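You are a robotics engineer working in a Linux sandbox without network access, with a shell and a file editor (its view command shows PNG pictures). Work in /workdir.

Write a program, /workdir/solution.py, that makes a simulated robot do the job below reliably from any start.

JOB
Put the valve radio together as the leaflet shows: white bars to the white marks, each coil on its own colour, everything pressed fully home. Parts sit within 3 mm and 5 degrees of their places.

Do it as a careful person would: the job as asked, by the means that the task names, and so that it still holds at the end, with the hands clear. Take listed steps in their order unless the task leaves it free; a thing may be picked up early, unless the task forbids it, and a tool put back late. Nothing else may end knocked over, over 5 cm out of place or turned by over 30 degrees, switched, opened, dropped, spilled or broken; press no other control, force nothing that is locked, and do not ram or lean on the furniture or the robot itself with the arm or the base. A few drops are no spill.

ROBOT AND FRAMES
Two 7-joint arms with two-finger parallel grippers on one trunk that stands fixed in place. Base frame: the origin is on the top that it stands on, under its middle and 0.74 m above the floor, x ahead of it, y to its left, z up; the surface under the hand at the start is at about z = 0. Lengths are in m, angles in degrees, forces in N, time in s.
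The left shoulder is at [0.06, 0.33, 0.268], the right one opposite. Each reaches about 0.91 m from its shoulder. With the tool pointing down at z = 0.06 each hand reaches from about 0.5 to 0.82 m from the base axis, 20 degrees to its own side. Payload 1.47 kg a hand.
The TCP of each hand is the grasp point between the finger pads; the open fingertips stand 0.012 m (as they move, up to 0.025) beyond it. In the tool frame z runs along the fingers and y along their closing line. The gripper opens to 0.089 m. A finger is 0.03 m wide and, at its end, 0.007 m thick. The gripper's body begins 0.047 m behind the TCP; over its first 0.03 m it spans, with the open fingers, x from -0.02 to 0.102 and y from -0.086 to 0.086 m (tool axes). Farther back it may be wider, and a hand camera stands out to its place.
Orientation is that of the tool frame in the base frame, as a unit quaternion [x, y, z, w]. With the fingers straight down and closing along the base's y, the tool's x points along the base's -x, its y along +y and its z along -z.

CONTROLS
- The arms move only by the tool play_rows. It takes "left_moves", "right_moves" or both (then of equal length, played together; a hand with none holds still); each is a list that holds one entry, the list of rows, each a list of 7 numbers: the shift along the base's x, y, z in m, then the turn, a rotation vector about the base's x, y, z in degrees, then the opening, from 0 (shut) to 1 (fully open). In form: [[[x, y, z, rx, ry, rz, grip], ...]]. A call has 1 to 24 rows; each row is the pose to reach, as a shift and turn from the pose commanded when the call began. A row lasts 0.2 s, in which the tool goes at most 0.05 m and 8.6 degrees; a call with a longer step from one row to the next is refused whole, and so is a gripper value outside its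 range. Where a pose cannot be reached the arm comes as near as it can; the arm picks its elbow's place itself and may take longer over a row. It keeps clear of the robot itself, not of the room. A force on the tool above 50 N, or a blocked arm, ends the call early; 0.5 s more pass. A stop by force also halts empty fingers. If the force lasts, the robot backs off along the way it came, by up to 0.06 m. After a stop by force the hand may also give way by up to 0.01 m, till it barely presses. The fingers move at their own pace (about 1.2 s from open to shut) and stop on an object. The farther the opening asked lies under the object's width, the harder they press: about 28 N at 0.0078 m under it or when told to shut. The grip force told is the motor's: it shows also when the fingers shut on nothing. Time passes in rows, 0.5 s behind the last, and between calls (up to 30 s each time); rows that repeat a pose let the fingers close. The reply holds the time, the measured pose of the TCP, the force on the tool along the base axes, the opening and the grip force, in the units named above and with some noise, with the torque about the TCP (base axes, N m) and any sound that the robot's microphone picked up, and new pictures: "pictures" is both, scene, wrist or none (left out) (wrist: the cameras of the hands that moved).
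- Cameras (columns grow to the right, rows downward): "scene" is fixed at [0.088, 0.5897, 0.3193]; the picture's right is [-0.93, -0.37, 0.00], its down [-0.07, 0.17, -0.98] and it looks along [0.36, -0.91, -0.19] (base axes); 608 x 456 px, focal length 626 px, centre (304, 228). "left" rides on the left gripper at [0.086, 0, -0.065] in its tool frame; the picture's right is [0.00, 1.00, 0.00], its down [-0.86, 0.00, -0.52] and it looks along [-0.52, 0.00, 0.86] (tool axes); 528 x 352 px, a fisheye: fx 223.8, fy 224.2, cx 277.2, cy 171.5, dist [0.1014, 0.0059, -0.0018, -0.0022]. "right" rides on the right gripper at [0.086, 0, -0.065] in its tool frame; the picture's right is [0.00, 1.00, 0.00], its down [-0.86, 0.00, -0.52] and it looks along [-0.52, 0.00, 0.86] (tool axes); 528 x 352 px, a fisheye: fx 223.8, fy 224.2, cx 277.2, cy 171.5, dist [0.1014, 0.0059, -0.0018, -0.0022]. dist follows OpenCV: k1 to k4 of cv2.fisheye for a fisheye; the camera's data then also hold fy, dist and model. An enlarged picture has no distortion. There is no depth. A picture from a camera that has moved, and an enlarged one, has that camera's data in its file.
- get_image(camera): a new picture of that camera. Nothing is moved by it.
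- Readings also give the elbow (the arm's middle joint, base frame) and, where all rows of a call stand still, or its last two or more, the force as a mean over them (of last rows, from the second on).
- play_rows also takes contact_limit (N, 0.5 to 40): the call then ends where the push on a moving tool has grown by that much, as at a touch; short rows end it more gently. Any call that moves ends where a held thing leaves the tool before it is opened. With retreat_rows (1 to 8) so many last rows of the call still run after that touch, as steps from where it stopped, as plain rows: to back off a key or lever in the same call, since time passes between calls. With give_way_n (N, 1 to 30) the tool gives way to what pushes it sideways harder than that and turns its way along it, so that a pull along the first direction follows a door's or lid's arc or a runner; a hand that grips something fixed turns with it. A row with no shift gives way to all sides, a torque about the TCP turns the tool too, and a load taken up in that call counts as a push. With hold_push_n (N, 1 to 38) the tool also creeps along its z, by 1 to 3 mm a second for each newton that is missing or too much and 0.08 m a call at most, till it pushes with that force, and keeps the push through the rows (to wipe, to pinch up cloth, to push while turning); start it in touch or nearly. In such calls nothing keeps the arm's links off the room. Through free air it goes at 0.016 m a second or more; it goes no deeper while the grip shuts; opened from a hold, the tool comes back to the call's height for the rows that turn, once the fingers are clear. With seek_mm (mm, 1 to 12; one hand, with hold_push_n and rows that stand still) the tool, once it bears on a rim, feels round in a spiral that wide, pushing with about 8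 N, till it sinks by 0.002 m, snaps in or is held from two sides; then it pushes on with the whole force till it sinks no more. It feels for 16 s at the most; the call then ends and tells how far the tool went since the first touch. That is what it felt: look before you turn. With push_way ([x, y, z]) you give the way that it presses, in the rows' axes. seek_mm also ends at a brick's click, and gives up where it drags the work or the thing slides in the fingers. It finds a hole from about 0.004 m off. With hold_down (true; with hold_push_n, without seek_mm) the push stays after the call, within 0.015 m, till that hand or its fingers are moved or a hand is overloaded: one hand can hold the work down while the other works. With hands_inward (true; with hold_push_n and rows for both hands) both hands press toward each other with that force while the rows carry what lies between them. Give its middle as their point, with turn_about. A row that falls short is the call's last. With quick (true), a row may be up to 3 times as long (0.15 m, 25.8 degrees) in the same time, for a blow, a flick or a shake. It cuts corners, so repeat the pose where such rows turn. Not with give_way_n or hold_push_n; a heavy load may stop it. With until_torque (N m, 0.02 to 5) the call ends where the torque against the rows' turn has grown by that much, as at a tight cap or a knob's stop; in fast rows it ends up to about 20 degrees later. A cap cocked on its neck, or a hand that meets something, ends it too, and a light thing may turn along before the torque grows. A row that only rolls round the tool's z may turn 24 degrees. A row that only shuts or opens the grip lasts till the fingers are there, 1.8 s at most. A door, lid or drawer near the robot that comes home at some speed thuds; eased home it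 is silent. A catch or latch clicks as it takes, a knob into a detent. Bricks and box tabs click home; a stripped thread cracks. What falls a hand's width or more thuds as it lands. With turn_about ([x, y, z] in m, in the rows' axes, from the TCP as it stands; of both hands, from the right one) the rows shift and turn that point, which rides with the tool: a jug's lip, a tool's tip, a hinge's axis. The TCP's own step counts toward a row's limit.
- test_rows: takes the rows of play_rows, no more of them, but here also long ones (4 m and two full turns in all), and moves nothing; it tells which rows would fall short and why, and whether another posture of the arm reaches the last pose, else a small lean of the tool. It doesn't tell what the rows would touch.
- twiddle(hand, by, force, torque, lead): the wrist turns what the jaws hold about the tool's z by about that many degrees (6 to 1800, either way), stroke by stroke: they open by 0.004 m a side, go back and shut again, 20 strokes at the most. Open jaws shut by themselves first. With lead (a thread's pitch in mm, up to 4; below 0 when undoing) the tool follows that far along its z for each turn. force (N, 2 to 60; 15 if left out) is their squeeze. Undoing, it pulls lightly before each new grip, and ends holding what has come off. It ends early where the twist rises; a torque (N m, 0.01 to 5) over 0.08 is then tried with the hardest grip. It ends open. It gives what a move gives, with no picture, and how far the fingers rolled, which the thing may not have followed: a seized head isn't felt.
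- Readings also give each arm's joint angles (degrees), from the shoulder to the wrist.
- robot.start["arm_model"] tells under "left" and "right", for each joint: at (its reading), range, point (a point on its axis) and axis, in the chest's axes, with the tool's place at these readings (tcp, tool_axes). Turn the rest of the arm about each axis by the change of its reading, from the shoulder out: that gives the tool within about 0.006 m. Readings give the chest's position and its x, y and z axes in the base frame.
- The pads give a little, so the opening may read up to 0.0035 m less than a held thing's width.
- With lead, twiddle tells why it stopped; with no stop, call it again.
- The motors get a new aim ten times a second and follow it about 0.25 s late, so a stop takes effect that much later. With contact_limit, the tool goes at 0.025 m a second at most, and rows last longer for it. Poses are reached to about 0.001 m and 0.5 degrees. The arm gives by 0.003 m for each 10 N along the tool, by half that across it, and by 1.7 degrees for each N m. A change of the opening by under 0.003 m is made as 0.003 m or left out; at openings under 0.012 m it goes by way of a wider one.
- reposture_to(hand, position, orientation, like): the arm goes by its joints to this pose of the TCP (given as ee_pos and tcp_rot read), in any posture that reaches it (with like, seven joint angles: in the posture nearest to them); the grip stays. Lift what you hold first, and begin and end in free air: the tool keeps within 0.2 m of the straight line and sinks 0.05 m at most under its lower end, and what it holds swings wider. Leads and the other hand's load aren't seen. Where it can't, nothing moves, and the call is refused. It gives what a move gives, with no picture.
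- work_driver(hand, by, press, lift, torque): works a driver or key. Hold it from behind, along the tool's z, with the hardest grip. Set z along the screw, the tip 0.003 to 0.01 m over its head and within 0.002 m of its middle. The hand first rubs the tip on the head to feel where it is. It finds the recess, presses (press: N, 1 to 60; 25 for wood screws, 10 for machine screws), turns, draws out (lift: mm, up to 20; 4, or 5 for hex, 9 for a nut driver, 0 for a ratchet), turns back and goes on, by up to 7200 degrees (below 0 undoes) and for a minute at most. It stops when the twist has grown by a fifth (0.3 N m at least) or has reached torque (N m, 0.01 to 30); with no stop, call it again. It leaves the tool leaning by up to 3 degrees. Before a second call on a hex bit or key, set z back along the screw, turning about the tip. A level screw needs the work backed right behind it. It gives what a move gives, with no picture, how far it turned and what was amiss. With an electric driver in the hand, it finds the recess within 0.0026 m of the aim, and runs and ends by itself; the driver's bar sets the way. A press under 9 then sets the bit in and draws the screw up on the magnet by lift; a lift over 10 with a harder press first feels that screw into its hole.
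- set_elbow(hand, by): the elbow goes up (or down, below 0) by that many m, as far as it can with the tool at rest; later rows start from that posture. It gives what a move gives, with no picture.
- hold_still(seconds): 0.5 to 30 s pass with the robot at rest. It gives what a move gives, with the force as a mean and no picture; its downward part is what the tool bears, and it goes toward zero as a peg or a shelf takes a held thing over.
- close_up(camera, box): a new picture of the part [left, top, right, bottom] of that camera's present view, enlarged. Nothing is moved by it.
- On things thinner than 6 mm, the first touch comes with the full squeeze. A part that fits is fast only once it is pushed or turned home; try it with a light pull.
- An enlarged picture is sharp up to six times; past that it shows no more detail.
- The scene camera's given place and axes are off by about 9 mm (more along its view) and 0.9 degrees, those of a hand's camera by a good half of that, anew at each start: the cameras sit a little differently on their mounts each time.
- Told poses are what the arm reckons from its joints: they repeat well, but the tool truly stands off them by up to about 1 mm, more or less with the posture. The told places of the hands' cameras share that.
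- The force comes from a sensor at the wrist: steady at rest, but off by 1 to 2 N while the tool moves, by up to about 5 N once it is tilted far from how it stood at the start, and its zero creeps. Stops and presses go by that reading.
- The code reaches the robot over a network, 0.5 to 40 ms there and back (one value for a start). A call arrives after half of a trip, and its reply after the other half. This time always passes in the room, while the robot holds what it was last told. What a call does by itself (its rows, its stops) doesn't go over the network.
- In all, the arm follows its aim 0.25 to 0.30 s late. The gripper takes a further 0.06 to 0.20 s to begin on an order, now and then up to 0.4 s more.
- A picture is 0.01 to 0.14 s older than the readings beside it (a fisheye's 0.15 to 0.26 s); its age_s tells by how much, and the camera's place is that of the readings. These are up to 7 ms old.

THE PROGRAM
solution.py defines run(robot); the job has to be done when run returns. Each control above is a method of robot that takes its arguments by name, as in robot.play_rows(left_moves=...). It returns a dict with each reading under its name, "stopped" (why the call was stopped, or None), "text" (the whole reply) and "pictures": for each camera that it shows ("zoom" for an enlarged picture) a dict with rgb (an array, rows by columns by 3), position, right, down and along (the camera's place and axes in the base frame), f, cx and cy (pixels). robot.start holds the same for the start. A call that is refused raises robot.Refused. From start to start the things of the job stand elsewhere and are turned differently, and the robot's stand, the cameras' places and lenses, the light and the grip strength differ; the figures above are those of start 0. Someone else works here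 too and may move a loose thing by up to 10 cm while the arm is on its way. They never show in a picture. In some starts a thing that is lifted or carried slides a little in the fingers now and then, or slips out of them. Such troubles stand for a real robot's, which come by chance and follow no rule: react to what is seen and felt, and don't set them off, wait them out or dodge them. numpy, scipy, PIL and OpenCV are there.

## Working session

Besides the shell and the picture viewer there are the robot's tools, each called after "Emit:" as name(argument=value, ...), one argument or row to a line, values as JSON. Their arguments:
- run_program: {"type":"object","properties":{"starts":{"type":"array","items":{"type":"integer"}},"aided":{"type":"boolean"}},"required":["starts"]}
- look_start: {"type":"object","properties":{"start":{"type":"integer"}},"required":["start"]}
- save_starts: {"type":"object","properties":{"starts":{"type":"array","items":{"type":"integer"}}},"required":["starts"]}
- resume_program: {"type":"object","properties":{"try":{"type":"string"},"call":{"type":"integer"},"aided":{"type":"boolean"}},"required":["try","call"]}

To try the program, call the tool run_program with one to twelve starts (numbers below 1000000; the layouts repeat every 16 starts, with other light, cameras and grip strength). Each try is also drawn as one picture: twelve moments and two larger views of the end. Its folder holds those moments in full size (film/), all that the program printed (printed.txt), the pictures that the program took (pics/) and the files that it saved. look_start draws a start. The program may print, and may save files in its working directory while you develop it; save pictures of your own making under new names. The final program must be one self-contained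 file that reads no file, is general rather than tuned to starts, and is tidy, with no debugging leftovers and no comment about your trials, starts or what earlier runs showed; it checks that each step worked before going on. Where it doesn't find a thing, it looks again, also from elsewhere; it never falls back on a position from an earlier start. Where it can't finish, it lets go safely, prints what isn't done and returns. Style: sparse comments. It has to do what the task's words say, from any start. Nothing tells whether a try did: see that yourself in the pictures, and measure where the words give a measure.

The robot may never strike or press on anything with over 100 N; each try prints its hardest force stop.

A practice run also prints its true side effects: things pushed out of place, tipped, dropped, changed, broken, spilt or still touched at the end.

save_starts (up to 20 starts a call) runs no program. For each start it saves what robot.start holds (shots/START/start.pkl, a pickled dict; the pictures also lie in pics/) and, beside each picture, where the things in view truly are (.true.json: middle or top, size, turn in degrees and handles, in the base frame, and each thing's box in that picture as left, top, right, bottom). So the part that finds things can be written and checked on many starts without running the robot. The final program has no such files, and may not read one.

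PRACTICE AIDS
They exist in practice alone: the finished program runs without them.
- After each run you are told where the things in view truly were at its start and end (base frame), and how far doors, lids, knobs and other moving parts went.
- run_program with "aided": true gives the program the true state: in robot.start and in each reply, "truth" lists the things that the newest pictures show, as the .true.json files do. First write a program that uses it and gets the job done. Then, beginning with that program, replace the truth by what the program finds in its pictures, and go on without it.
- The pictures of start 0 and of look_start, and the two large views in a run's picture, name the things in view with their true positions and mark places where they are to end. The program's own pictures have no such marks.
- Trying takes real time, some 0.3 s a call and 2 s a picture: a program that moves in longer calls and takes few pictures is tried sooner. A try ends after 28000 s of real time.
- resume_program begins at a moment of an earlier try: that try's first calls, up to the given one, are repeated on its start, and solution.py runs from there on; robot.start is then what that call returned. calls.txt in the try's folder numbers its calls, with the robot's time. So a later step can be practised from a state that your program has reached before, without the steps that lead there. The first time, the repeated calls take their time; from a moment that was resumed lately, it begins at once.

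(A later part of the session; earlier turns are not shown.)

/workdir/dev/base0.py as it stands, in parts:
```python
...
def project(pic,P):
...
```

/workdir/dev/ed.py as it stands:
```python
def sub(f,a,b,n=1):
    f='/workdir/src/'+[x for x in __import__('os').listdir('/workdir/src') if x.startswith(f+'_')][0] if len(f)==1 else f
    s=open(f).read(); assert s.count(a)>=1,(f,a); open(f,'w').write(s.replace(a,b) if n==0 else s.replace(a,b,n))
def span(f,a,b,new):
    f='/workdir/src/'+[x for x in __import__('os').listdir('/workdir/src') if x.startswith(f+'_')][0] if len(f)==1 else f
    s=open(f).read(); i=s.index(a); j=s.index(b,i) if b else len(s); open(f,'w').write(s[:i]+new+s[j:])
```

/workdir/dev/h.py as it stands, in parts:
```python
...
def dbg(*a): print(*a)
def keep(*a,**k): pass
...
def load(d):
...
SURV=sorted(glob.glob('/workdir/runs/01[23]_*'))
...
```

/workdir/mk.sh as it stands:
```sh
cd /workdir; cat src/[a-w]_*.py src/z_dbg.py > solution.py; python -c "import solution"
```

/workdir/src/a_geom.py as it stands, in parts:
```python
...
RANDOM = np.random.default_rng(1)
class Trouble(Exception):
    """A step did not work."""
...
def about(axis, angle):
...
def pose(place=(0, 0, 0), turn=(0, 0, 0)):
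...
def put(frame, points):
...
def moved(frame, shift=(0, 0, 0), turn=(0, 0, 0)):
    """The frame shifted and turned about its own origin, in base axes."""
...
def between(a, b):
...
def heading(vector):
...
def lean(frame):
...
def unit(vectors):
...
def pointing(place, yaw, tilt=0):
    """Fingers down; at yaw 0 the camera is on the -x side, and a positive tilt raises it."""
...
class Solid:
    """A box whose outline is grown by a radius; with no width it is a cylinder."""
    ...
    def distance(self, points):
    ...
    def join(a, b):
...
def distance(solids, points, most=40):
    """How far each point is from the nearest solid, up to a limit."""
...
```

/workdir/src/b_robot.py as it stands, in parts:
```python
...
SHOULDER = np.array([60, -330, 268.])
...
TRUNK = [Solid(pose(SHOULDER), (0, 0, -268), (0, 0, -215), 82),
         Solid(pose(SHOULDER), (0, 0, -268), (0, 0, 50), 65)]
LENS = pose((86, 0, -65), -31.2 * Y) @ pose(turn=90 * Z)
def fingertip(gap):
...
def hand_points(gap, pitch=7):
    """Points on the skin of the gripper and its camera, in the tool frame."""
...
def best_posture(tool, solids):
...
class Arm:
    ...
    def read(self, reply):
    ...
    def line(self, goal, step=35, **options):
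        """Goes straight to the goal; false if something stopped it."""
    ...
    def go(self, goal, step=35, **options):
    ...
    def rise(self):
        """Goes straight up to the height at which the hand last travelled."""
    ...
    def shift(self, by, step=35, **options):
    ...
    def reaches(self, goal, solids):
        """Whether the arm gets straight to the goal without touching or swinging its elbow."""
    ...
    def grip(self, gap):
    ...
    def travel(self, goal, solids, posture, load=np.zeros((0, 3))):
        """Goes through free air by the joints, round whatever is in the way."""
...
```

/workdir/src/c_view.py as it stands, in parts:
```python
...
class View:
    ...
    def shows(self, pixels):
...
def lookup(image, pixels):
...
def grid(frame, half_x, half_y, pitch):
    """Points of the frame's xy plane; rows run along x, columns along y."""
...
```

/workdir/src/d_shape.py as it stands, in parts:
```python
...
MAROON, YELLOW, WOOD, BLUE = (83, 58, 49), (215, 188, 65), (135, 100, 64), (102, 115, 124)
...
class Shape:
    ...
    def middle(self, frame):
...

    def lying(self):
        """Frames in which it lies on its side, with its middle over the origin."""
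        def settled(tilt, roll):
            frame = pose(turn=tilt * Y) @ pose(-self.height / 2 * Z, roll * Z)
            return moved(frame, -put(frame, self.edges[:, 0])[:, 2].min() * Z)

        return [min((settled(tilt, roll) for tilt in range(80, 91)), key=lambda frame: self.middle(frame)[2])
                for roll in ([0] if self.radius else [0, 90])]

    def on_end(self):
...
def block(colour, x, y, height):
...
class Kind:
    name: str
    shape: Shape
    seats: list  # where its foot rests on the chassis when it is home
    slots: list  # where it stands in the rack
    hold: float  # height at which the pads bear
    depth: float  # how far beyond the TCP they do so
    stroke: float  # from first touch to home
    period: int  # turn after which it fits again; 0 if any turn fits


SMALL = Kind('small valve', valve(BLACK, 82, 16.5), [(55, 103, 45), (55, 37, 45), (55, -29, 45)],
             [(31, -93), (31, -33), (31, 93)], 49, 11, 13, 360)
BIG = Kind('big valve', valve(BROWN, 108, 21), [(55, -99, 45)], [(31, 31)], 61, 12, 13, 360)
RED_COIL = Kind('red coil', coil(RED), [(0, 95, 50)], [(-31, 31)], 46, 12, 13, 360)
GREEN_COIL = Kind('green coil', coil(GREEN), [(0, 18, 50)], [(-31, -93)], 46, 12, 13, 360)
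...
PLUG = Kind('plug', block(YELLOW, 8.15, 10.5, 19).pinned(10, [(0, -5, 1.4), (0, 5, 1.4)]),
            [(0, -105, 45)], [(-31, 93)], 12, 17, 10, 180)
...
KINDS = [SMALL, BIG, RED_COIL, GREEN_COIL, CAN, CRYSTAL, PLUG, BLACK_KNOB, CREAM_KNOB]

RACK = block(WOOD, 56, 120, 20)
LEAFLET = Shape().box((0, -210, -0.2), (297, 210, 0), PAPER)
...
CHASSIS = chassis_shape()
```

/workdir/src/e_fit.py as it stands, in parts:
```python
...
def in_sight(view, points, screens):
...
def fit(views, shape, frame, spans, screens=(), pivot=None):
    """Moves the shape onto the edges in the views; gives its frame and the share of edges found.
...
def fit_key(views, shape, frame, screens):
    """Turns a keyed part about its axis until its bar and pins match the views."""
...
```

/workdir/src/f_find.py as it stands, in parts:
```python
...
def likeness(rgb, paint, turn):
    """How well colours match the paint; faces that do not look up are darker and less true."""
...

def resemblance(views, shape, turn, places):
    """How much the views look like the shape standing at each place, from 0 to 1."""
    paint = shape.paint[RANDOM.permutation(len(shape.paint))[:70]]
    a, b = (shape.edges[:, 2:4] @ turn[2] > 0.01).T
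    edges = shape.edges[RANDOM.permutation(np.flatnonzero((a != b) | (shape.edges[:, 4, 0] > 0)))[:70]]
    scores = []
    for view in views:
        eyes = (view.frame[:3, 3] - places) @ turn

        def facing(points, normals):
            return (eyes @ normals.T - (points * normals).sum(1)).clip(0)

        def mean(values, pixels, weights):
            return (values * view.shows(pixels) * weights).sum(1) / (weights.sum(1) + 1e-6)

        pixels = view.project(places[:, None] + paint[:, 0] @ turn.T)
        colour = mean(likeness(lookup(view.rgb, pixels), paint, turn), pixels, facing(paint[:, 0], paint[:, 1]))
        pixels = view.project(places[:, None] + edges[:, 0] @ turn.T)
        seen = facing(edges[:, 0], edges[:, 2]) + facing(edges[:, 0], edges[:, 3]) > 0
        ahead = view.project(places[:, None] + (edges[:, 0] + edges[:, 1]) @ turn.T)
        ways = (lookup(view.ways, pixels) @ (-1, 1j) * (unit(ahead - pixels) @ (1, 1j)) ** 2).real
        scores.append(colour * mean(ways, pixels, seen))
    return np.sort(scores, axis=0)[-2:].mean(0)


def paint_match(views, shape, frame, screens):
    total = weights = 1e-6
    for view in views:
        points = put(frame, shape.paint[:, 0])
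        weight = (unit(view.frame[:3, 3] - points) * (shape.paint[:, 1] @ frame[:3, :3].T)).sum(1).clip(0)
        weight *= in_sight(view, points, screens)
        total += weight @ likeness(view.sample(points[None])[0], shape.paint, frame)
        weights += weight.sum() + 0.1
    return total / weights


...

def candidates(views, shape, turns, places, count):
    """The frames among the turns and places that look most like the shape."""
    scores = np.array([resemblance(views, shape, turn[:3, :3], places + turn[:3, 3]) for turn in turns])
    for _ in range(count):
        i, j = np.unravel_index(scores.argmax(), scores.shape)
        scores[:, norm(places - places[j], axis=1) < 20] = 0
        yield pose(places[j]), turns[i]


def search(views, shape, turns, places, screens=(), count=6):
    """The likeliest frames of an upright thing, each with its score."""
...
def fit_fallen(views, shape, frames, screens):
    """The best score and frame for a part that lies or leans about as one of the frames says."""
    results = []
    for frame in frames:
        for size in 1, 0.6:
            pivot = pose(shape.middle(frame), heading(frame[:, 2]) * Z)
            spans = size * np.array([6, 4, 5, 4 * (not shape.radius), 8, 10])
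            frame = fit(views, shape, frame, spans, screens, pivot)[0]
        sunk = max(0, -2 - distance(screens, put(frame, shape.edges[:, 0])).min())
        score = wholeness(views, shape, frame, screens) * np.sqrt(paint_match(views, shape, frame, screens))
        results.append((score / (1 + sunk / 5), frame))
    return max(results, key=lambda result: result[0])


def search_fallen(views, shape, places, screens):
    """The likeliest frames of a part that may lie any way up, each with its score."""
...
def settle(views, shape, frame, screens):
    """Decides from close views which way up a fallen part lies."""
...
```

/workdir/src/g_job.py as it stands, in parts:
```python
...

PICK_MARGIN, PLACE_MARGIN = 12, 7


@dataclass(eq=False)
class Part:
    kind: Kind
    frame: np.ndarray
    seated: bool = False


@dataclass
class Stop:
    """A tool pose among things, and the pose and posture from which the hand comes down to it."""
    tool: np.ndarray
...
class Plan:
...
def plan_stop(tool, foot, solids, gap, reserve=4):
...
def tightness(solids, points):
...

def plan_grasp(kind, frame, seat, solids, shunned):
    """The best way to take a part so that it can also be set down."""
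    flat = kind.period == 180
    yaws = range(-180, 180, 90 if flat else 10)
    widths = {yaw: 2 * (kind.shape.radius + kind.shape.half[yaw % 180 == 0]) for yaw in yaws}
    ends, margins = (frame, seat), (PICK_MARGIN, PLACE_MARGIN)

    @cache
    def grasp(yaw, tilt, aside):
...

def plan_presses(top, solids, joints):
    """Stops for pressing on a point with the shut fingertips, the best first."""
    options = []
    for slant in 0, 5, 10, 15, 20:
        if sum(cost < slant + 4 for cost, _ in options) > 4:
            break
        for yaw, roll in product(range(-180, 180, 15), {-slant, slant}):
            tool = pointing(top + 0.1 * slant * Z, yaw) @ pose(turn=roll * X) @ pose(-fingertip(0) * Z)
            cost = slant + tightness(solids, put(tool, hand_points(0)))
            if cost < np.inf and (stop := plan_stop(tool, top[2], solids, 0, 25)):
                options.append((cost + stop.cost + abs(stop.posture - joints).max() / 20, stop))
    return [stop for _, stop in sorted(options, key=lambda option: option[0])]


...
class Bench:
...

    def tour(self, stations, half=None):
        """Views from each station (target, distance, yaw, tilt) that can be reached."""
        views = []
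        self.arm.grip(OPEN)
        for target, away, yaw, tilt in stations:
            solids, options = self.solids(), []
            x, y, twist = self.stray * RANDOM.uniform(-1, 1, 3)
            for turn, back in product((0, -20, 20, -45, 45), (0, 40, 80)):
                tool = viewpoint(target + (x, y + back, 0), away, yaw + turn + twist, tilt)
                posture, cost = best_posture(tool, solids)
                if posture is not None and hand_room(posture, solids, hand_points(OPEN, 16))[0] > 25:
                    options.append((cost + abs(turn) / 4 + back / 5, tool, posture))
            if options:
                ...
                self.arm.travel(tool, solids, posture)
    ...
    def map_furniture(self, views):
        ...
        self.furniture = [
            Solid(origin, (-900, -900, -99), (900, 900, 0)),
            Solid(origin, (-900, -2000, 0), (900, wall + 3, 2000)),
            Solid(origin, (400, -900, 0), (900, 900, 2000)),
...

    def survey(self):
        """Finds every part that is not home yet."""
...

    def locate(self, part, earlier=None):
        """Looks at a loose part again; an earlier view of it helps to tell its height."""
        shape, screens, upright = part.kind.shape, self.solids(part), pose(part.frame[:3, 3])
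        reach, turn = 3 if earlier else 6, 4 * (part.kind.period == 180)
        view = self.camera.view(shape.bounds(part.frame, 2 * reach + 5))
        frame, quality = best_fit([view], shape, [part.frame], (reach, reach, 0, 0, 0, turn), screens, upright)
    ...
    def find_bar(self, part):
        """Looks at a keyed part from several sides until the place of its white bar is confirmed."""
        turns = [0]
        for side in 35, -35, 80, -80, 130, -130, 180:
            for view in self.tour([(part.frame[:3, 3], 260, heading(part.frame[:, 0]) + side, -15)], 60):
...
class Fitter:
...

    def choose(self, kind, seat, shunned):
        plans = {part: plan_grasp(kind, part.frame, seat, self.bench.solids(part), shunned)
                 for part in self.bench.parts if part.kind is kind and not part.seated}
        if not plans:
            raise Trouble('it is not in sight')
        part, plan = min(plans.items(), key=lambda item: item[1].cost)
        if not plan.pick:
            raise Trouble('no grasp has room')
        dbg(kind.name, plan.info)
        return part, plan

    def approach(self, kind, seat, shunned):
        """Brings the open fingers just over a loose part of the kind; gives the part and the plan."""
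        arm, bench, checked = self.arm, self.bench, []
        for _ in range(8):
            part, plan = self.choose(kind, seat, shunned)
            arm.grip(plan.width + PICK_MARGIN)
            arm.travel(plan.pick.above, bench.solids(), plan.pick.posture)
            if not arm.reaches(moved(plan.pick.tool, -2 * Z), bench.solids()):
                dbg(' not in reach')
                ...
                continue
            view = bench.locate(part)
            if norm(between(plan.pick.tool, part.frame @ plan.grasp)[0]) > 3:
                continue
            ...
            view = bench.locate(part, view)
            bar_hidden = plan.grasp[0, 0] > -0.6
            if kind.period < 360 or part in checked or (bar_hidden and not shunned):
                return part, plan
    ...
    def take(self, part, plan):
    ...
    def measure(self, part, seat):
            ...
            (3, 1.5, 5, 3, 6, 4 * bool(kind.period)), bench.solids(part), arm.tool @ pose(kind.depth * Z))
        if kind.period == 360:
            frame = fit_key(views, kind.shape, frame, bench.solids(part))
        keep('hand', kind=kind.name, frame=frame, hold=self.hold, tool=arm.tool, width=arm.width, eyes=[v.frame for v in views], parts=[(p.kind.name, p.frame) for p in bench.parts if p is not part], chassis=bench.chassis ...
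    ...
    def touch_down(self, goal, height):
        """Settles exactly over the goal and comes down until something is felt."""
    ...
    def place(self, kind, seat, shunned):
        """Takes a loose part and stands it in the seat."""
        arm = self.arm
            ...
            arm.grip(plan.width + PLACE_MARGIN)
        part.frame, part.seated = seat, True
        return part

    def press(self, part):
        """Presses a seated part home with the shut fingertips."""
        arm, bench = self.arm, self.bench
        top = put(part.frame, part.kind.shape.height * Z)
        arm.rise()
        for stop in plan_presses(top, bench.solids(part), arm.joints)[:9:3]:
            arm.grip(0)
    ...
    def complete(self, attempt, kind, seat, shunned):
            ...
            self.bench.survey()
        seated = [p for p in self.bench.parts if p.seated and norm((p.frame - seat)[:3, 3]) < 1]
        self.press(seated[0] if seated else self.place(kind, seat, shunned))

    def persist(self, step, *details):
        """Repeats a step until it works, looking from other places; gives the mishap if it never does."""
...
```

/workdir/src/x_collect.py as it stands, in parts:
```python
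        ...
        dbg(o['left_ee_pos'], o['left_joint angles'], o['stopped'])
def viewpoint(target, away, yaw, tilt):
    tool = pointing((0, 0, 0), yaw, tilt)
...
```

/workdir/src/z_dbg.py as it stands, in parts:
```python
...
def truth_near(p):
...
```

```bash
cd /workdir && cp -r src src_021 && rm src/x_collect.py && cat > /tmp/e1.py <<'E'
exec(open('dev/ed.py').read())
sub('b',"""         Solid(pose(SHOULDER), (0, 0, -268), (0, 0, 50), 65)]""","""         Solid(pose(SHOULDER), (0, 0, -268), (0, 0, 50), 65),
         Solid(pose(), (0, 0, 0), (0, 0, 250), 65)]""")
sub('d',"""    def lying(self):""","""    def skin(self, frame):
        \"\"\"Points on its body, without the pins.\"\"\"
        return put(frame, self.edges[self.edges[:, 0, 2] >= 0, 0][::5])

    def lying(self):""")
sub('f',"""        sunk = max(0, -2 - distance(screens, put(frame, shape.edges[:, 0])).min())""","""        sunk = max(0, -2 - distance(screens, shape.skin(frame)).min())""")
# resemblance for one view; candidates use the views that have the place in sight
span('f','def resemblance(','def paint_match','''def resemblance(view, shape, turn, places):
    """How much the view looks like the shape standing at each place, from 0 to 1."""
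    paint = shape.paint[RANDOM.permutation(len(shape.paint))[:70]]
    a, b = (shape.edges[:, 2:4] @ turn[2] > 0.01).T
    edges = shape.edges[RANDOM.permutation(np.flatnonzero((a != b) | (shape.edges[:, 4, 0] > 0)))[:70]]
    eyes = (view.frame[:3, 3] - places) @ turn

    def facing(points, normals):
        return (eyes @ normals.T - (points * normals).sum(1)).clip(0)

    def mean(values, pixels, weights):
        return (values * view.shows(pixels) * weights).sum(1) / (weights.sum(1) + 1e-6)

    pixels = view.project(places[:, None] + paint[:, 0] @ turn.T)
    colour = mean(likeness(lookup(view.rgb, pixels), paint, turn), pixels, facing(paint[:, 0], paint[:, 1]))
    pixels = view.project(places[:, None] + edges[:, 0] @ turn.T)
    seen = facing(edges[:, 0], edges[:, 2]) + facing(edges[:, 0], edges[:, 3]) > 0
    ahead = view.project(places[:, None] + (edges[:, 0] + edges[:, 1]) @ turn.T)
    ways = (lookup(view.ways, pixels) @ (-1, 1j) * (unit(ahead - pixels) @ (1, 1j)) ** 2).real
    return colour * mean(ways, pixels, seen)


''')
span('f','def candidates(','    for _ in range(count):','''def candidates(views, shape, turns, places, count):
    """The places and turns that look most like the shape in their two best views."""
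    scores = np.zeros((len(views), len(turns), len(places)), np.float32)
    for view, table in zip(views, scores):
        seen = np.concatenate([in_sight(view, batch + shape.middle(turns[0]), TRUNK)
                               for batch in np.array_split(places, 20)]) | (len(places) == 1)
        if seen.any():
            table[:, seen] = [resemblance(view, shape, turn[:3, :3], places[seen] + turn[:3, 3]) for turn in turns]
    scores = np.sort(scores, axis=0)[-2:].mean(0)
''')
span('g','def plan_grasp(','def plan_presses','''def plan_grasp(part, goals, period, solids, shunned):
    """The best way to take a part so that it can be set down in one of the goal frames.

    There it may be turned about its axis by any multiple of the period."""
    kind, shape, ends = part.kind, part.kind.shape, [part.frame, *goals]
    flat, pitch = kind.period == 180, lean(goals[0])
    yaws = range(-180, 180, 90 if flat else 10)
    widths = {yaw: 2 * (shape.radius + shape.half[yaw % 180 == 0]) for yaw in yaws}

    def gap(end, yaw):
        return widths[yaw] + (PLACE_MARGIN if end else PICK_MARGIN)

    @cache
    def effort(how):
        yaw, tilt, aside, _ = how
        grasp = kind.grasp(*how)
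        slant = max(180 - lean(part.frame @ grasp), abs(abs(tilt) - pitch))
        if slant > 66 or abs((part.frame @ grasp)[2, 1]) > 0.65:
            return np.inf
        blind = period == 360 and abs(yaw) > 40  # the camera would not see the bar
        tried = sum(30 / (1 + norm(between(other, grasp)[1]) / 8) for other in shunned)
        return 0.4 * slant + abs(aside) + 8 * blind + tried

    def cleared(yaw, tilt, *place):
        """The grasp, shifted to keep the fingers off what the part will rest on and rests on now."""
        turn = about(Z, yaw)
        for up, margin in (turn @ about(Y, np.sign(tilt) * pitch) @ Z, -2), (part.frame[2, :3], 3):
            hand = put(kind.grasp(yaw, tilt, *place), hand_points(widths[yaw]))
            lack, way = margin + (shape.skin(pose()) @ up).min() - (hand @ up).min(), (up @ turn)[::2]
            place = place + max(0, lack) * way / (way @ way)
        return yaw, tilt, *place.round(1)

    def looseness(how):
        half = shape.half[how[0] % 180 != 0]
        section = pose(shape.height / 2 * Z, how[0] * Z) @ pose(turn=90 * X)
        hold = inv(kind.grasp(*how))
        x, _, z = grid(hold @ section, half, shape.height / 2 - 1, 1).T
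        bite = np.minimum(15 - abs(x), 19 - abs(z + 19 - fingertip(widths[how[0]]))).max()
        return np.inf if bite < 4.5 or shape.skin(hold)[:, 2].min() < -44 else max(0, 8 - bite) ** 2

    @cache
    def cramp(end, *how):
        tool = ends[end] @ kind.grasp(*how)
        if tool[2, 2] > -0.3:
            return np.inf
        return 40 * abs(tool[2, 1]) + tightness(solids, put(tool, hand_points(gap(end, how[0]))))

    @cache
    def stop(end, *how):
        foot = shape.skin(ends[end])[:, 2].min()
        return plan_stop(ends[end] @ kind.grasp(*how), foot, solids, gap(end, how[0]))

    best = Plan(np.inf)
    for how in sorted(product(yaws, range(-155, 156, 5), {-7 * flat, 0, 7 * flat}, [kind.hold]), key=effort):
        least = effort(how)
        if least >= best.cost - 2:
            break
        how = cleared(*how)
        least += looseness(how) + cramp(0, *how)
        for end, spin in product(range(1, len(ends)), range(0, 360, period or 10)):
            if least >= best.cost - 2:
                break
            final = (how[0] + spin + 180) % 360 - 180, *how[1:]
            cost = least + cramp(end, *final)
            if cost < best.cost:
                pick = stop(0, *how)
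                if not pick or least + pick.cost >= best.cost - 1:
                    break
                if cost + pick.cost < best.cost and (place := stop(end, *final)):
                    cost += pick.cost + place.cost + abs(pick.posture[6] - place.posture[6]) / 100
                    if cost < best.cost:
                        best = Plan(cost, kind.grasp(*how), widths[how[0]], pick, place)
                        best.info = f'plan {np.round(how, 1).tolist()} goal {end} {ends[end][:3, 3].round()} pitch {pitch:.0f} {final[0]} cost {best.cost:.0f} loose {looseness(how):.0f} tight {cramp(0, *how):.0f} {cramp(end, *final):.0f} stops {pick.cost:.0f} {place.cost:.0f} lift {(pick.above - pick.tool)[2, 3]:.0f} {(place.above - place.tool)[2, 3]:.0f}'  # dbg
    return best


''')
sub('d',"""    period: int  # turn after which it fits again; 0 if any turn fits
""","""    period: int  # turn after which it fits again; 0 if any turn fits

    @cache
    def grasp(self, yaw, tilt, aside, height):
        \"\"\"The tool in the part's frame.\"\"\"
        return pose(turn=yaw * Z) @ pointing((aside, 0, height), 0, tilt) @ pose(-self.depth * Z)
""")
sub('g',"""    seated: bool = False
""","""    seated: bool = False

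    @property
    def fallen(self):
        return lean(self.frame) > 8
""")
span('g','    def survey(self):','    def locate(','''    def overview(self, *stations):
        origin = pose(self.chassis[:3, 3])
        return self.tour([(put(origin, (x, y, 0)), 350, yaw, tilt) for x, y, yaw, tilt in stations], 300)

    def missing(self, kind):
        return len(kind.seats) - sum(part.kind is kind for part in self.parts)

    def survey(self):
        """Finds every part that is not home yet."""
        views = self.overview((120, -130, 180, 17), (100, -300, -100, 17), (-60, -300, -90, 10))
        self.identify(views)
        if any(map(self.missing, KINDS)):
            views += self.overview((-130, -80, 90, 17), (-90, 90, 60, 17), (110, 60, 30, 17))
        for kind in KINDS:
            while self.missing(kind) and (part := self.find_fallen(kind, views)):
                self.parts.append(part)

    def identify(self, views):
        """Finds the rack, and the parts that stand upright or are where they were."""
        known, self.parts = self.parts, [part for part in self.parts if part.seated]
        spots = grid(pose(self.chassis[:3, 3] - 180 * Y), 280, 320, 4).reshape(-1, 3)

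        def free(margin, but=None):
            return spots[distance(self.solids(but), spots + 15 * Z) > margin]

        def admit(kind, results):
            dbg(' found', kind.name, [(round(float(q), 2), f[:2, 3].round().tolist()) for q, f in results[:3]])
            for score, frame in results:
                if score > 0.42 and self.missing(kind) and distance(self.solids(), kind.shape.middle(frame)) > 0:
                    self.parts.append(Part(kind, frame))

        others = self.solids(RACK)
        racks = [] if self.rack is None else search(views, RACK, [self.rack], np.zeros((1, 3)), others, 1)
        if self.missing(PLUG):
            turns = [pose(20 * Z, yaw * Z) for yaw in range(0, 180, 30)]
            plug = search(views, PLUG.shape, turns, free(8, RACK), others, 3)[0][1]
            turns = [pose(turn=yaw * Z) @ inv(pose((*PLUG.slots[0], 20))) for yaw in range(0, 360, 2)]
            racks += search(views, RACK, turns, plug[None, :3, 3], others, 1)
        score, self.rack = max(racks, key=lambda rack: rack[0])
        dbg('rack', score, self.rack[:3, 3], heading(self.rack[:, 0]))
        for kind in sorted(filter(self.missing, KINDS), key=lambda kind: not kind.slots):
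            frames = [part.frame for part in known if part.kind is kind and not part.seated]
            frames += [self.rack @ pose((*slot, 20)) for slot in kind.slots]
            admit(kind, [fit(views, kind.shape, frame, (3, 3, 0, 0, 0, 0), RACK.solids(self.rack), pose())[::-1]
                         for frame in frames])
            if self.missing(kind) and not kind.slots:
                admit(kind, search(views, kind.shape, [pose()], free(10), self.solids()))

    def find_fallen(self, kind, views):
        """Searches everywhere for a part that may lie any way up, and checks each likely place from near by."""
        shape, screens, results = kind.shape, self.solids() + TRUNK, [(0, None)]
        spots = grid(pose(self.chassis[:3, 3] - 100 * Y), 340, 400, 5).reshape(-1, 3)
        for base, frame in (RACK, self.rack), (CHASSIS, self.chassis):
            spots[distance(base.solids(frame), spots + 5 * Z) < 0, 2] += base.height
        spots = spots[distance(screens, spots + 15 * Z) > 6]
        keep('search', kind=kind.name, n=len(views), chassis=self.chassis, rack=self.rack, furniture=[vars(s) for s in self.furniture], parts=[(p.kind.name, p.frame, p.seated) for p in self.parts])
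        for score, frame in search_fallen(views, shape, spots, screens)[:4]:
            if score > 0.6 * results[0][0]:
                bearing = heading(frame[:, 2])
                dbg(' candidate', kind.name, f'{score:.2f}', shape.middle(frame), round(lean(frame)), round(bearing))
                close = self.tour([(shape.middle(frame), 250, bearing + side, -12) for side in (30, 150, 270)], 70)
                keep('close', n=len(close), frame=frame)
                results.append(settle(close if len(close) > 1 else close + views, shape, frame, screens))
                dbg(' settled', len(close), f'{results[-1][0]:.2f}', shape.middle(results[-1][1]), round(lean(results[-1][1])), round(heading(results[-1][1][:, 2])), truth_near(shape.middle(frame)))
                results.sort(key=lambda result: -result[0])
        return Part(kind, results[0][1]) if results[0][0] > 0.35 else None

    def goals(self, part, seat):
        """Where to take a part, in order of choice: its seat, a place to stand, a place to lie.

        Each choice is a list of frames and the turn after which the part fits them again."""
        kind, shape, solids = part.kind, part.kind.shape, self.solids(part)

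        def vacant(frame):
            return (norm((frame - part.frame)[:3, 3]) > 5
                    and distance(solids + TRUNK, shape.skin(frame) + 9 * Z).min() > 6)

        def awkwardness(frame):
            tools = [frame @ kind.grasp(heading(frame[2]) + yaw, tilt, 0, kind.hold)
                     for yaw, tilt in ((0, 55), (180, -35))]
            return min(tightness(solids + TRUNK, put(tool, hand_points(70, 16)) + 20 * Z)
                       + best_posture(tool, solids)[1] for tool in tools)

        if kind.period < 360 or not part.fallen:
            yield [seat], kind.period
        places, spots = grid(pose(self.chassis[:3, 3] - 140 * Y), 200, 260, 10).reshape(-1, 3), []
        room = distance(solids[1:] + TRUNK, places + 9 * Z, 70) - abs(norm(places - SHOULDER, axis=1) - 410) / 10
        for _ in range(5):
            spots.append(places[room.argmax()])
            room[norm(places - spots[-1], axis=1) < 80] = -np.inf
        slots = POCKETS if kind.period == 360 else kind.slots
        stands = [self.rack @ pose((*slot, 20)) for slot in slots] or map(pose, spots)
        yield list(filter(vacant, stands))[:3], kind.period % 360
        beds = [pose(spot, yaw * Z) @ lying for lying in shape.lying() for spot in spots for yaw in range(0, 360, 30)]
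        yield sorted(filter(vacant, beds), key=awkwardness)[:8], kind.period % 360

''')
sub('d',"""RACK = block(WOOD""","""POCKETS = [slot for kind in KINDS[:4] for slot in kind.slots]
RACK = block(WOOD""")
sub('g',"""        shape, screens, upright = part.kind.shape, self.solids(part), pose(part.frame[:3, 3])
        reach, turn = 3 if earlier else 6, 4 * (part.kind.period == 180)
""","""        shape, screens = part.kind.shape, self.solids(part)
        upright = pose(shape.middle(part.frame))
        reach, turn = 3 if earlier else 6, 4 * (part.kind.period == 180 or part.fallen)
""")
span('g','    def choose(','    def approach(','''    def choose(self, kind, seat, shunned):
        """The loose part of the kind that is easiest to bring nearer to the seat, and the plan for it."""
        bench, options = self.bench, []
        choices = {part: bench.goals(part, seat) for part in bench.parts if part.kind is kind and not part.seated}
        if not choices:
            raise Trouble('it is not in sight')
        for detour in 0, 100, 150:
            for part, choice in choices.items():
                if all(cost > detour + 20 for cost, *_ in options) or not detour:
                    goals, period = next(choice)
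                    plan = plan_grasp(part, goals, period, bench.solids(part), shunned) if goals else Plan(np.inf)
                    options.append((plan.cost + detour, part, plan))
        _, part, plan = min(options, key=lambda option: option[0])
        if not plan.pick:
            raise Trouble('no grasp has room')
        dbg(kind.name, plan.info)
        return part, plan

''')
sub('g',"""        if kind.period < 360 or not part.fallen:
            yield [seat], kind.period
""","""        yield [] if part.fallen and kind.period == 360 else [seat], kind.period
""")
E
python /tmp/e1.py && sh mk.sh && cat > dev/t4.py <<'E'
exec(open('dev/h.py').read())
import time
from multiprocessing import Pool
FO=pickle.load(open('dev/found.pkl','rb'))
def world(d):
    F=FO[d]; B=Bench.__new__(Bench); B.chassis=F['C']; B.rack=F['rack']; o=pose(F['C'][:3,3]); wall=F['wall']-o[1,3]
    B.furniture=[Solid(o,(-900,-900,-99),(900,900,0)),Solid(o,(-900,-2000,0),(900,wall+3,2000)),Solid(o,(400,-900,0),(900,900,2000)),Solid(F['L']@pose(turn=-2*Y),(-5,-214,-250),(303,214,4)),Solid(o,(-100,190,0),(400,900,110))]
    B.parts=[Part(k,f) for k in KINDS for f in ([F['rack']@pose((*s,20)) for s in k.slots] or F[k.name])]
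    J=Fitter.__new__(Fitter); J.bench=B
    return B,J
def one(d):
    global dbg
    out=[]; dbg=lambda *a: out.append(' '.join(map(str,a)))
    B,J=world(d); res=[]; t0=time.time()
    for k in KINDS:
        for s in k.seats:
            seat=B.chassis@pose(s)
            p,pl=J.choose(k,seat,[])
            if pl.cost>25: res.append(k.name+pl.info[4:])
            p.frame,p.seated=seat,True
    return d[-2:]+f' {time.time()-t0:.0f}s '+'\n   '.join(res)
if __name__=='__main__':
    for r in Pool(2).map(one,SURV): print(r)
E
time python dev/t4.py
```

```text
17 10s 
19 10s 
16 5s 
20 4s 
21 8s plug [-180.0, -25.0, -0.0, 17.6] goal 1 [ 323. -170.   46.] pitch 0 0 cost 59 loose 0 tight 0 0 stops 30 17 lift 169 144
22 4s 
23 5s 
24 6s 
25 4s 
26 6s 
27 12s small valve [0.0, 45.0, 0.0, 49.0] goal 1 [ 328. -244.   45.] pitch 0 0 cost 44 loose 0 tight 0 0 stops 20 3 lift 169 144
29 5s 
30 12s small valve [90.0, -15.0, 0.0, 49.0] goal 1 [ 328. -243.   45.] pitch 0 90 cost 52 loose 0 tight 17 0 stops 21 0 lift 170 145
31 4s 
real	0m47.814s
user	1m33.339s
sys	0m0.176s
```

```bash
cd /workdir && cat > /tmp/e2.py <<'E'
exec(open('dev/ed.py').read())
sub('g',"""                self.parts.append(part)

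    def identify""","""                self.parts.append(part)
                self.find_bar(part)

    def identify""")
sub('g','''        """Looks at a keyed part from several sides until the place of its white bar is confirmed."""
        turns = [0]
''','''        """Looks at an upright keyed part from several sides until the place of its white bar is confirmed."""
        if part.kind.period < 360 or part.fallen:
            return
        turns = [0]
''')
span('g',"""            view = bench.locate(part)
""","""            bar_hidden""","""            if part.fallen:
                arm.go(moved(plan.pick.tool, 90 * Z), 20)
            view = bench.locate(part)
            tool = part.frame @ plan.grasp
            if norm(between(plan.pick.tool, tool)[0]) > 3:
                arm.rise()
                continue
            height = (kind.shape.skin(part.frame) - put(tool, kind.depth * Z))[:, 2].max() + 30
            if not arm.line(moved(tool, height * Z), 20):
                shunned.append(plan.grasp)
                raise Trouble('the hand was stopped above it')
            view = bench.locate(part, view)
""")
sub('g',"if kind.period < 360 or part in checked or (bar_hidden and not shunned):","if kind.period < 360 or part.fallen or part in checked or (bar_hidden and not shunned):")
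sub('g',"""        if kind.period == 360:
            frame = fit_key(""","""        if kind.period == 360 and bench.is_seat(seat):
            frame = fit_key(""")
sub('g',"""    def tour(self""","""    def is_seat(self, frame):
        return distance(CHASSIS.solids(self.chassis), frame[:3, 3] - 15 * Z) < 0

    def tour(self""")
sub('g','''        """Takes a loose part and stands it in the seat."""''','''        """Takes a loose part and stands it in the seat, or sets it down where it is easier to take."""''')
sub('g',"""        part.frame, part.seated = seat, True
        return part
""","""        part.frame, part.seated = seat, self.bench.is_seat(seat)
        arm.rise()
        if not part.seated:
            shunned.clear()
            self.bench.find_bar(part)
""")
span('g',"""        seated = [p for p in self.bench.parts if p.seated and""","    def persist","""        for _ in range(5):
            for part in self.bench.parts:
                if part.seated and norm((part.frame - seat)[:3, 3]) < 1:
                    return self.press(part)
            self.place(kind, seat, shunned)
        raise Trouble('it cannot be turned the right way up')

""")
sub('g',"""        top = put(part.frame, part.kind.shape.height * Z)
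        arm.rise()
""","""        top = put(part.frame, part.kind.shape.height * Z)
""")
E
python /tmp/e2.py && sh mk.sh && cat > dev/t13.py <<'E'
exec(open('dev/t4.py').read().split("def one")[0])
def dropped(B,p,rng):
    sh=p.kind.shape; S=B.solids(p)[1:]+TRUNK
    while True:
        u=rng.random(); f=pose(B.chassis[:3,3]+(rng.uniform(-150,170),rng.uniform(-420,-50),0),rng.uniform(0,360)*Z)@(sh.on_end()[1] if u<.25 and sh.height<25 else sh.lying()[-1 if u>.8 else 0])
        if sh.radius: f=f@pose(turn=rng.uniform(0,360)*Z)
        if distance(S,put(f,sh.edges[:,0])).min()>0.3 and distance(S,sh.middle(f))>3: return f,distance(S,put(f,sh.edges[:,0])).min()
def one(a):
    global dbg
    d,seed=a; out=[]; dbg=lambda *a: out.append(' '.join(map(str,a)))
    B,J=world(d); res=[]; rng=np.random.default_rng(seed)
    for k in KINDS:
        for s in k.seats:
            seat=B.chassis@pose(s); p=[p for p in B.parts if p.kind is k and not p.seated][0]
            if s==k.seats[-1] and rng.random()<.5:
                p.frame,cl=dropped(B,p,rng); txt=f"{d[-2:]} {k.name} {k.shape.middle(p.frame)[:2].round()} l{lean(p.frame):.0f} h{heading(p.frame[:,2]):.0f} c{cl:.0f}:"
                for i in range(4):
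                    t0=time.time()
                    try: _,pl=J.choose(k,seat,[])
                    except Trouble as e: txt+=f' FAIL {time.time()-t0:.0f}s'; break
                    p.frame=pl.place.tool@inv(pl.grasp); ok=B.is_seat(p.frame)
                    txt+=f" {'seat' if ok else 'bed' if p.fallen else 'stand'} t{eval(pl.info[5:].split(' goal')[0])[1]:.0f} c{pl.cost:.0f} {time.time()-t0:.0f}s"
                    if ok: break
                    if k.period==360 and not p.fallen: p.frame=p.frame@pose(turn=rng.uniform(0,360)*Z)
                res.append(txt)
            p.frame,p.seated=seat,True
    return '\n'.join(res)
if __name__=='__main__':
    for r in Pool(2).map(one,[(d,i+int(sys.argv[1])) for i,d in enumerate(SURV)]): print(r)
E
time python dev/t13.py 0
```

```text
17 big valve [ 179. -184.] l84 h-31 c11: stand t50 c34 1s seat t-5 c6 0s
17 crystal [ 185. -215.] l90 h63 c35: bed t70 c10 1s stand t55 c27 0s seat t-10 c6 0s
17 cream knob [ 183. -439.] l90 h-119 c11: FAIL 1s
19 red coil [ 223. -478.] l90 h-62 c6: FAIL 1s
19 can [ 295. -513.] l90 h-76 c40: seat t65 c61 1s
19 crystal [ 355. -435.] l90 h100 c5: FAIL 1s
19 plug [ 288. -592.] l90 h-136 c16: bed t-90 c10 1s seat t45 c20 0s
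16 small valve [ 434. -451.] l87 h-144 c2: bed t-90 c8 1s stand t-45 c20 0s seat t0 c2 0s
16 big valve [ 207. -410.] l84 h-42 c1: stand t60 c35 1s seat t5 c5 0s
16 green coil [ 438. -444.] l90 h21 c5: FAIL 1s
16 can [ 189. -341.] l90 h132 c9: bed t70 c97 2s seat t-50 c25 2s
16 crystal [ 241. -322.] l90 h109 c2: FAIL 1s
16 black knob [ 481. -463.] l90 h75 c40: seat t-45 c27 1s
20 small valve [ 414. -375.] l87 h-28 c12: bed t95 c27 1s stand t55 c23 1s seat t0 c1 0s
20 big valve [ 373. -361.] l84 h-11 c10: stand t55 c26 0s seat t-5 c13 0s
20 red coil [ 351. -512.] l90 h178 c29: stand t65 c31 2s seat t25 c13 0s
20 crystal [ 342. -509.] l90 h-93 c29: bed t90 c2 1s bed t90 c2 1s stand t-40 c55 0s seat t5 c5 0s
20 plug [ 464. -440.] l90 h126 c17: stand t65 c49 0s seat t-35 c17 0s
20 black knob [ 275. -356.] l90 h-150 c4: bed t105 c23 1s seat t-35 c43 1s
20 cream knob [ 399. -552.] l90 h61 c40: seat t-30 c42 0s
21 green coil [ 341. -247.] l90 h-22 c2: stand t-60 c40 0s seat t-25 c12 1s
21 crystal [ 326. -404.] l90 h-111 c36: bed t-90 c2 1s seat t-35 c32 0s
21 black knob [ 436. -382.] l90 h135 c40: seat t-45 c23 0s
22 green coil [ 452. -400.] l90 h-38 c2: FAIL 1s
22 can [ 431. -367.] l90 h54 c40: seat t-45 c27 2s
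22 crystal [ 335. -397.] l90 h5 c10: seat t45 c38 0s
22 black knob [ 244. -247.] l90 h39 c7: bed t80 c16 1s seat t-45 c21 0s
23 big valve [ 391. -439.] l84 h19 c6: FAIL 1s
23 red coil [ 313. -483.] l90 h-111 c26: bed t-110 c15 2s stand t45 c23 1s seat t0 c1 0s
23 green coil [ 479. -120.] l90 h95 c0: FAIL 1s
23 can [ 476. -354.] l90 h-111 c3: seat t65 c50 2s
23 cream knob [ 200. -171.] l90 h-35 c25: bed t90 c19 1s bed t90 c2 1s seat t-35 c31 0s
24 green coil [ 453. -483.] l90 h-64 c3: FAIL 1s
24 can [ 203. -285.] l90 h-177 c16: bed t-115 c21 2s seat t-45 c23 0s
24 crystal [ 193. -342.] l90 h116 c36: FAIL 1s
24 plug [ 378. -235.] l90 h54 c5: FAIL 1s
24 black knob [ 471. -281.] l180 h65 c9: bed t-135 c33 2s seat t65 c39 2s
25 small valve [ 314. -251.] l87 h-19 c7: bed t85 c42 1s stand t-45 c20 0s seat t0 c1 0s
25 red coil [ 338. -221.] l90 h-4 c5: FAIL 1s
25 green coil [ 181. -413.] l90 h-18 c24: stand t55 c28 1s seat t0 c2 0s
25 can [ 486. -362.] l90 h100 c12: seat t50 c30 2s
25 plug [ 392. -227.] l90 h34 c9: FAIL 1s
25 black knob [ 216. -412.] l90 h-46 c4: FAIL 1s
26 big valve [ 198. -140.] l84 h-85 c19: bed t-105 c39 2s stand t-65 c27 2s seat t0 c4 0s
26 can [ 197. -482.] l90 h65 c9: seat t-30 c42 1s
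27 big valve [ 325. -592.] l84 h84 c10: stand t-45 c36 0s seat t0 c2 0s
27 crystal [ 389. -508.] l90 h-173 c27: stand t45 c41 1s seat t0 c5 0s
27 black knob [ 211. -465.] l90 h-117 c25: seat t55 c36 1s
29 small valve [ 446. -405.] l87 h113 c28: stand t-45 c22 0s seat t0 c1 0s
29 red coil [ 465. -442.] l90 h31 c40: stand t-60 c43 2s seat t5 c5 0s
29 crystal [ 392. -432.] l90 h167 c40: stand t55 c44 0s seat t-20 c10 0s
29 plug [ 426. -393.] l90 h50 c34: stand t-45 c36 0s seat t-20 c15 0s
29 black knob [ 350. -236.] l90 h-173 c16: bed t-80 c50 1s seat t-45 c24 0s
30 small valve [ 404. -278.] l87 h87 c3: stand t55 c25 1s seat t0 c3 0s
30 big valve [ 412. -613.] l84 h-100 c2: bed t-85 c3 0s stand t-55 c24 0s seat t0 c1 0s
30 red coil [ 345. -544.] l90 h-89 c3: FAIL 1s
30 green coil [ 376. -552.] l90 h54 c3: stand t-55 c26 0s seat t0 c1 0s
30 can [ 223. -432.] l90 h-157 c39: seat t-45 c38 0s
30 crystal [ 257. -619.] l90 h144 c7: stand t-45 c60 0s seat t0 c5 0s
30 black knob [ 344. -553.] l90 h106 c40: seat t-45 c29 1s
31 green coil [ 384. -316.] l90 h-96 c4: bed t-90 c6 1s stand t60 c40 2s seat t0 c3 0s
real	0m38.096s
user	1m14.522s
sys	0m0.151s
```

```bash
cd /workdir && cat > /tmp/e3.py <<'E'
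exec(open('dev/ed.py').read())
sub('g',"""def viewpoint(""",'''def plan_drags(part, solids):
    """Stops on top of a hemmed-in part, the best first, and the way to draw it towards more room."""
    shape, options = part.kind.shape, []
    skin = shape.skin(part.frame)
    top = np.r_[shape.middle(part.frame)[:2], skin[:, 2].max()]
    way = max(about(Z, RANDOM.uniform(0, 360, 30)) @ X,
              key=lambda way: sum(elbow_room(solids, skin + far * way).min() for far in (8, 20, 35)))
    for yaw, slant, back in product(range(0, 360, 30), range(0, 41, 10), {0, shape.radius / 2}):
        tool = (pose(top - back * way, slant * np.cross(Z, way))
                @ pointing(fingertip(0) * Z, heading(way) + yaw))
        swept = put(tool, hand_points(0)) + np.linspace(0 * way, 40 * way, 3)[:, None] - 6 * Z
        cost = slant / 2 - back + tightness(solids, swept)
        if cost < np.inf and (stop := plan_stop(tool, top[2], solids, 0, 10)):
            options.append((cost + stop.cost, stop))
    return [stop for _, stop in sorted(options, key=lambda option: option[0])], way


def elbow_room(solids, points):
    """How far points are from everything that stands on the bench."""
    return distance([solid for solid in solids + TRUNK if solid is not TOP], points, 70)


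def viewpoint(''')
sub('g',"elbow_room(solids, ","free_space(solids, ",0)
sub('g',"PICK_MARGIN, PLACE_MARGIN = 12, 7\n","PICK_MARGIN, PLACE_MARGIN = 12, 7\nTOP = Solid(pose(), (-999, -999, -99), (999, 999, 0))\n")
sub('g',"""            Solid(origin, (-900, -900, -99), (900, 900, 0)),
""","""            TOP,
""")
sub('g',"room = distance(solids[1:] + TRUNK, places + 9 * Z, 70) - ","room = free_space(solids, places + 9 * Z) - ")
sub('g',"""            return (norm((frame - part.frame)[:3, 3]) > 5
                    and distance(solids + TRUNK, shape.skin(frame) + 9 * Z).min() > 6)""","""            return norm((frame - part.frame)[:3, 3]) > 5 and free_space(solids, shape.skin(frame) + 9 * Z).min() > 6""")
sub('g',"""        if not plan.pick:
            raise Trouble('no grasp has room')
""","""        if not plan.pick:
            for part in [part for part in choices if part.fallen][:1]:
                self.drag(part)
            raise Trouble('no grasp has room')
""")
sub('g',"""    def choose(""",'''    def drag(self, part):
        """Draws a fallen part away from its neighbours under the shut fingertips."""
        arm, bench = self.arm, self.bench
        stops, way = plan_drags(part, bench.solids(part))
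        for stop in stops[:9:3]:
            arm.grip(0)
            arm.travel(stop.above, bench.solids(), stop.posture)
            if arm.reaches(moved(stop.tool, -6 * Z), bench.solids()):
                self.touch_down(moved(stop.tool, -6 * Z), 28)
                dbg(' DRAG', way, round(lean(stop.tool)), (arm.tool - stop.tool)[:3, 3], arm.force - self.zero[0])
                arm.shift(40 * way, 2, hold_push_n=max(1, 4 + float(self.zero[0][2])), push_way=[0, 0, -1])
                dbg('  dragged', (arm.tool - stop.tool)[:3, 3], arm.force - self.zero[0])
                arm.aim = arm.tool
                return arm.rise()

    def choose(''')
sub('/workdir/dev/t4.py',"Solid(o,(-900,-900,-99),(900,900,0))","TOP")
sub('/workdir/dev/t13.py',"B,J=world(d);","B,J=world(d); J.drag=lambda p:None;")
sub('/workdir/dev/t13.py',"except Trouble as e: txt+=f' FAIL {time.time()-t0:.0f}s'; break","""except Trouble as e:
                        S,w=plan_drags(p,B.solids(p))
                        if not S: txt+=' FAIL'; break
                        txt+=f' drag s{180-lean(S[0].tool):.0f} {time.time()-t0:.0f}s'; p.frame=moved(p.frame,20*w); continue""")
sub('/workdir/dev/t13.py',"range(4)","range(7)")
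sub('/workdir/dev/t13.py',"res.append(txt)","res.append(txt if 'FAIL' in txt or txt.count('drag')>1 or txt.count('bed')>1 or txt.count('stand')>1 else 'd' if 'drag' in txt else '.')")
sub('/workdir/dev/t13.py',"'\\n'.join(res)","''.join(r if len(r)<2 else '\\n'+r+'\\n' for r in res)")
E
python /tmp/e3.py && sh mk.sh && time python dev/t13.py 0 | tr -s '\n' && python dev/t13.py 100 | tr -s '\n'; grep -h '^calib' runs/0[12]*/log.txt | sed 's/.*\] \[\([^]]*\)\] \[[^]]*\] 0.*/\1/' | awk '{print $3}' | sort -n | sed -n '1p;$p'
```

```text
..
17 cream knob [ 183. -439.] l90 h-119 c11: FAIL
d....
..d..
16 cream knob [ 427. -335.] l90 h-9 c40: bed t90 c4 1s bed t90 c3 1s seat t-40 c40 0s
...
20 crystal [ 342. -509.] l90 h-93 c29: bed t90 c2 1s bed t90 c2 1s stand t-40 c55 0s seat t5 c5 0s
...
...
d.
dd
23 plug [ 450. -179.] l180 h-38 c30: drag s10 1s drag s0 1s drag s0 2s drag s0 1s drag s0 2s drag s0 1s drag s0 2s
.
d..
.d..d.
..
...
.....
..d...
.
.d...
..
19 crystal [ 173. -385.] l90 h9 c4: bed t65 c12 1s bed t-90 c1 1s bed t-90 c1 1s bed t-90 c1 1s bed t-90 c1 1s bed t-90 c1 1s bed t-90 c1 1s
d.
..d...
...
20 plug [ 224. -224.] l180 h-115 c2: FAIL
.
...
.....
22 cream knob [ 483. -315.] l180 h-92 c16: bed t-115 c61 3s bed t90 c2 1s bed t90 c2 1s bed t90 c2 1s bed t90 c2 1s bed t90 c2 1s bed t90 c2 1s
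d.d..
.....
d....
.
26 can [ 223. -224.] l90 h-1 c3: FAIL
.
.
d..
.d.d.
31 small valve [ 487. -204.] l87 h74 c5: drag s0 1s drag s0 1s stand t-45 c46 0s seat t5 c6 0s
.
-1.33
1.49
real	1m2.346s
user	2m0.466s
sys	0m0.167s
```

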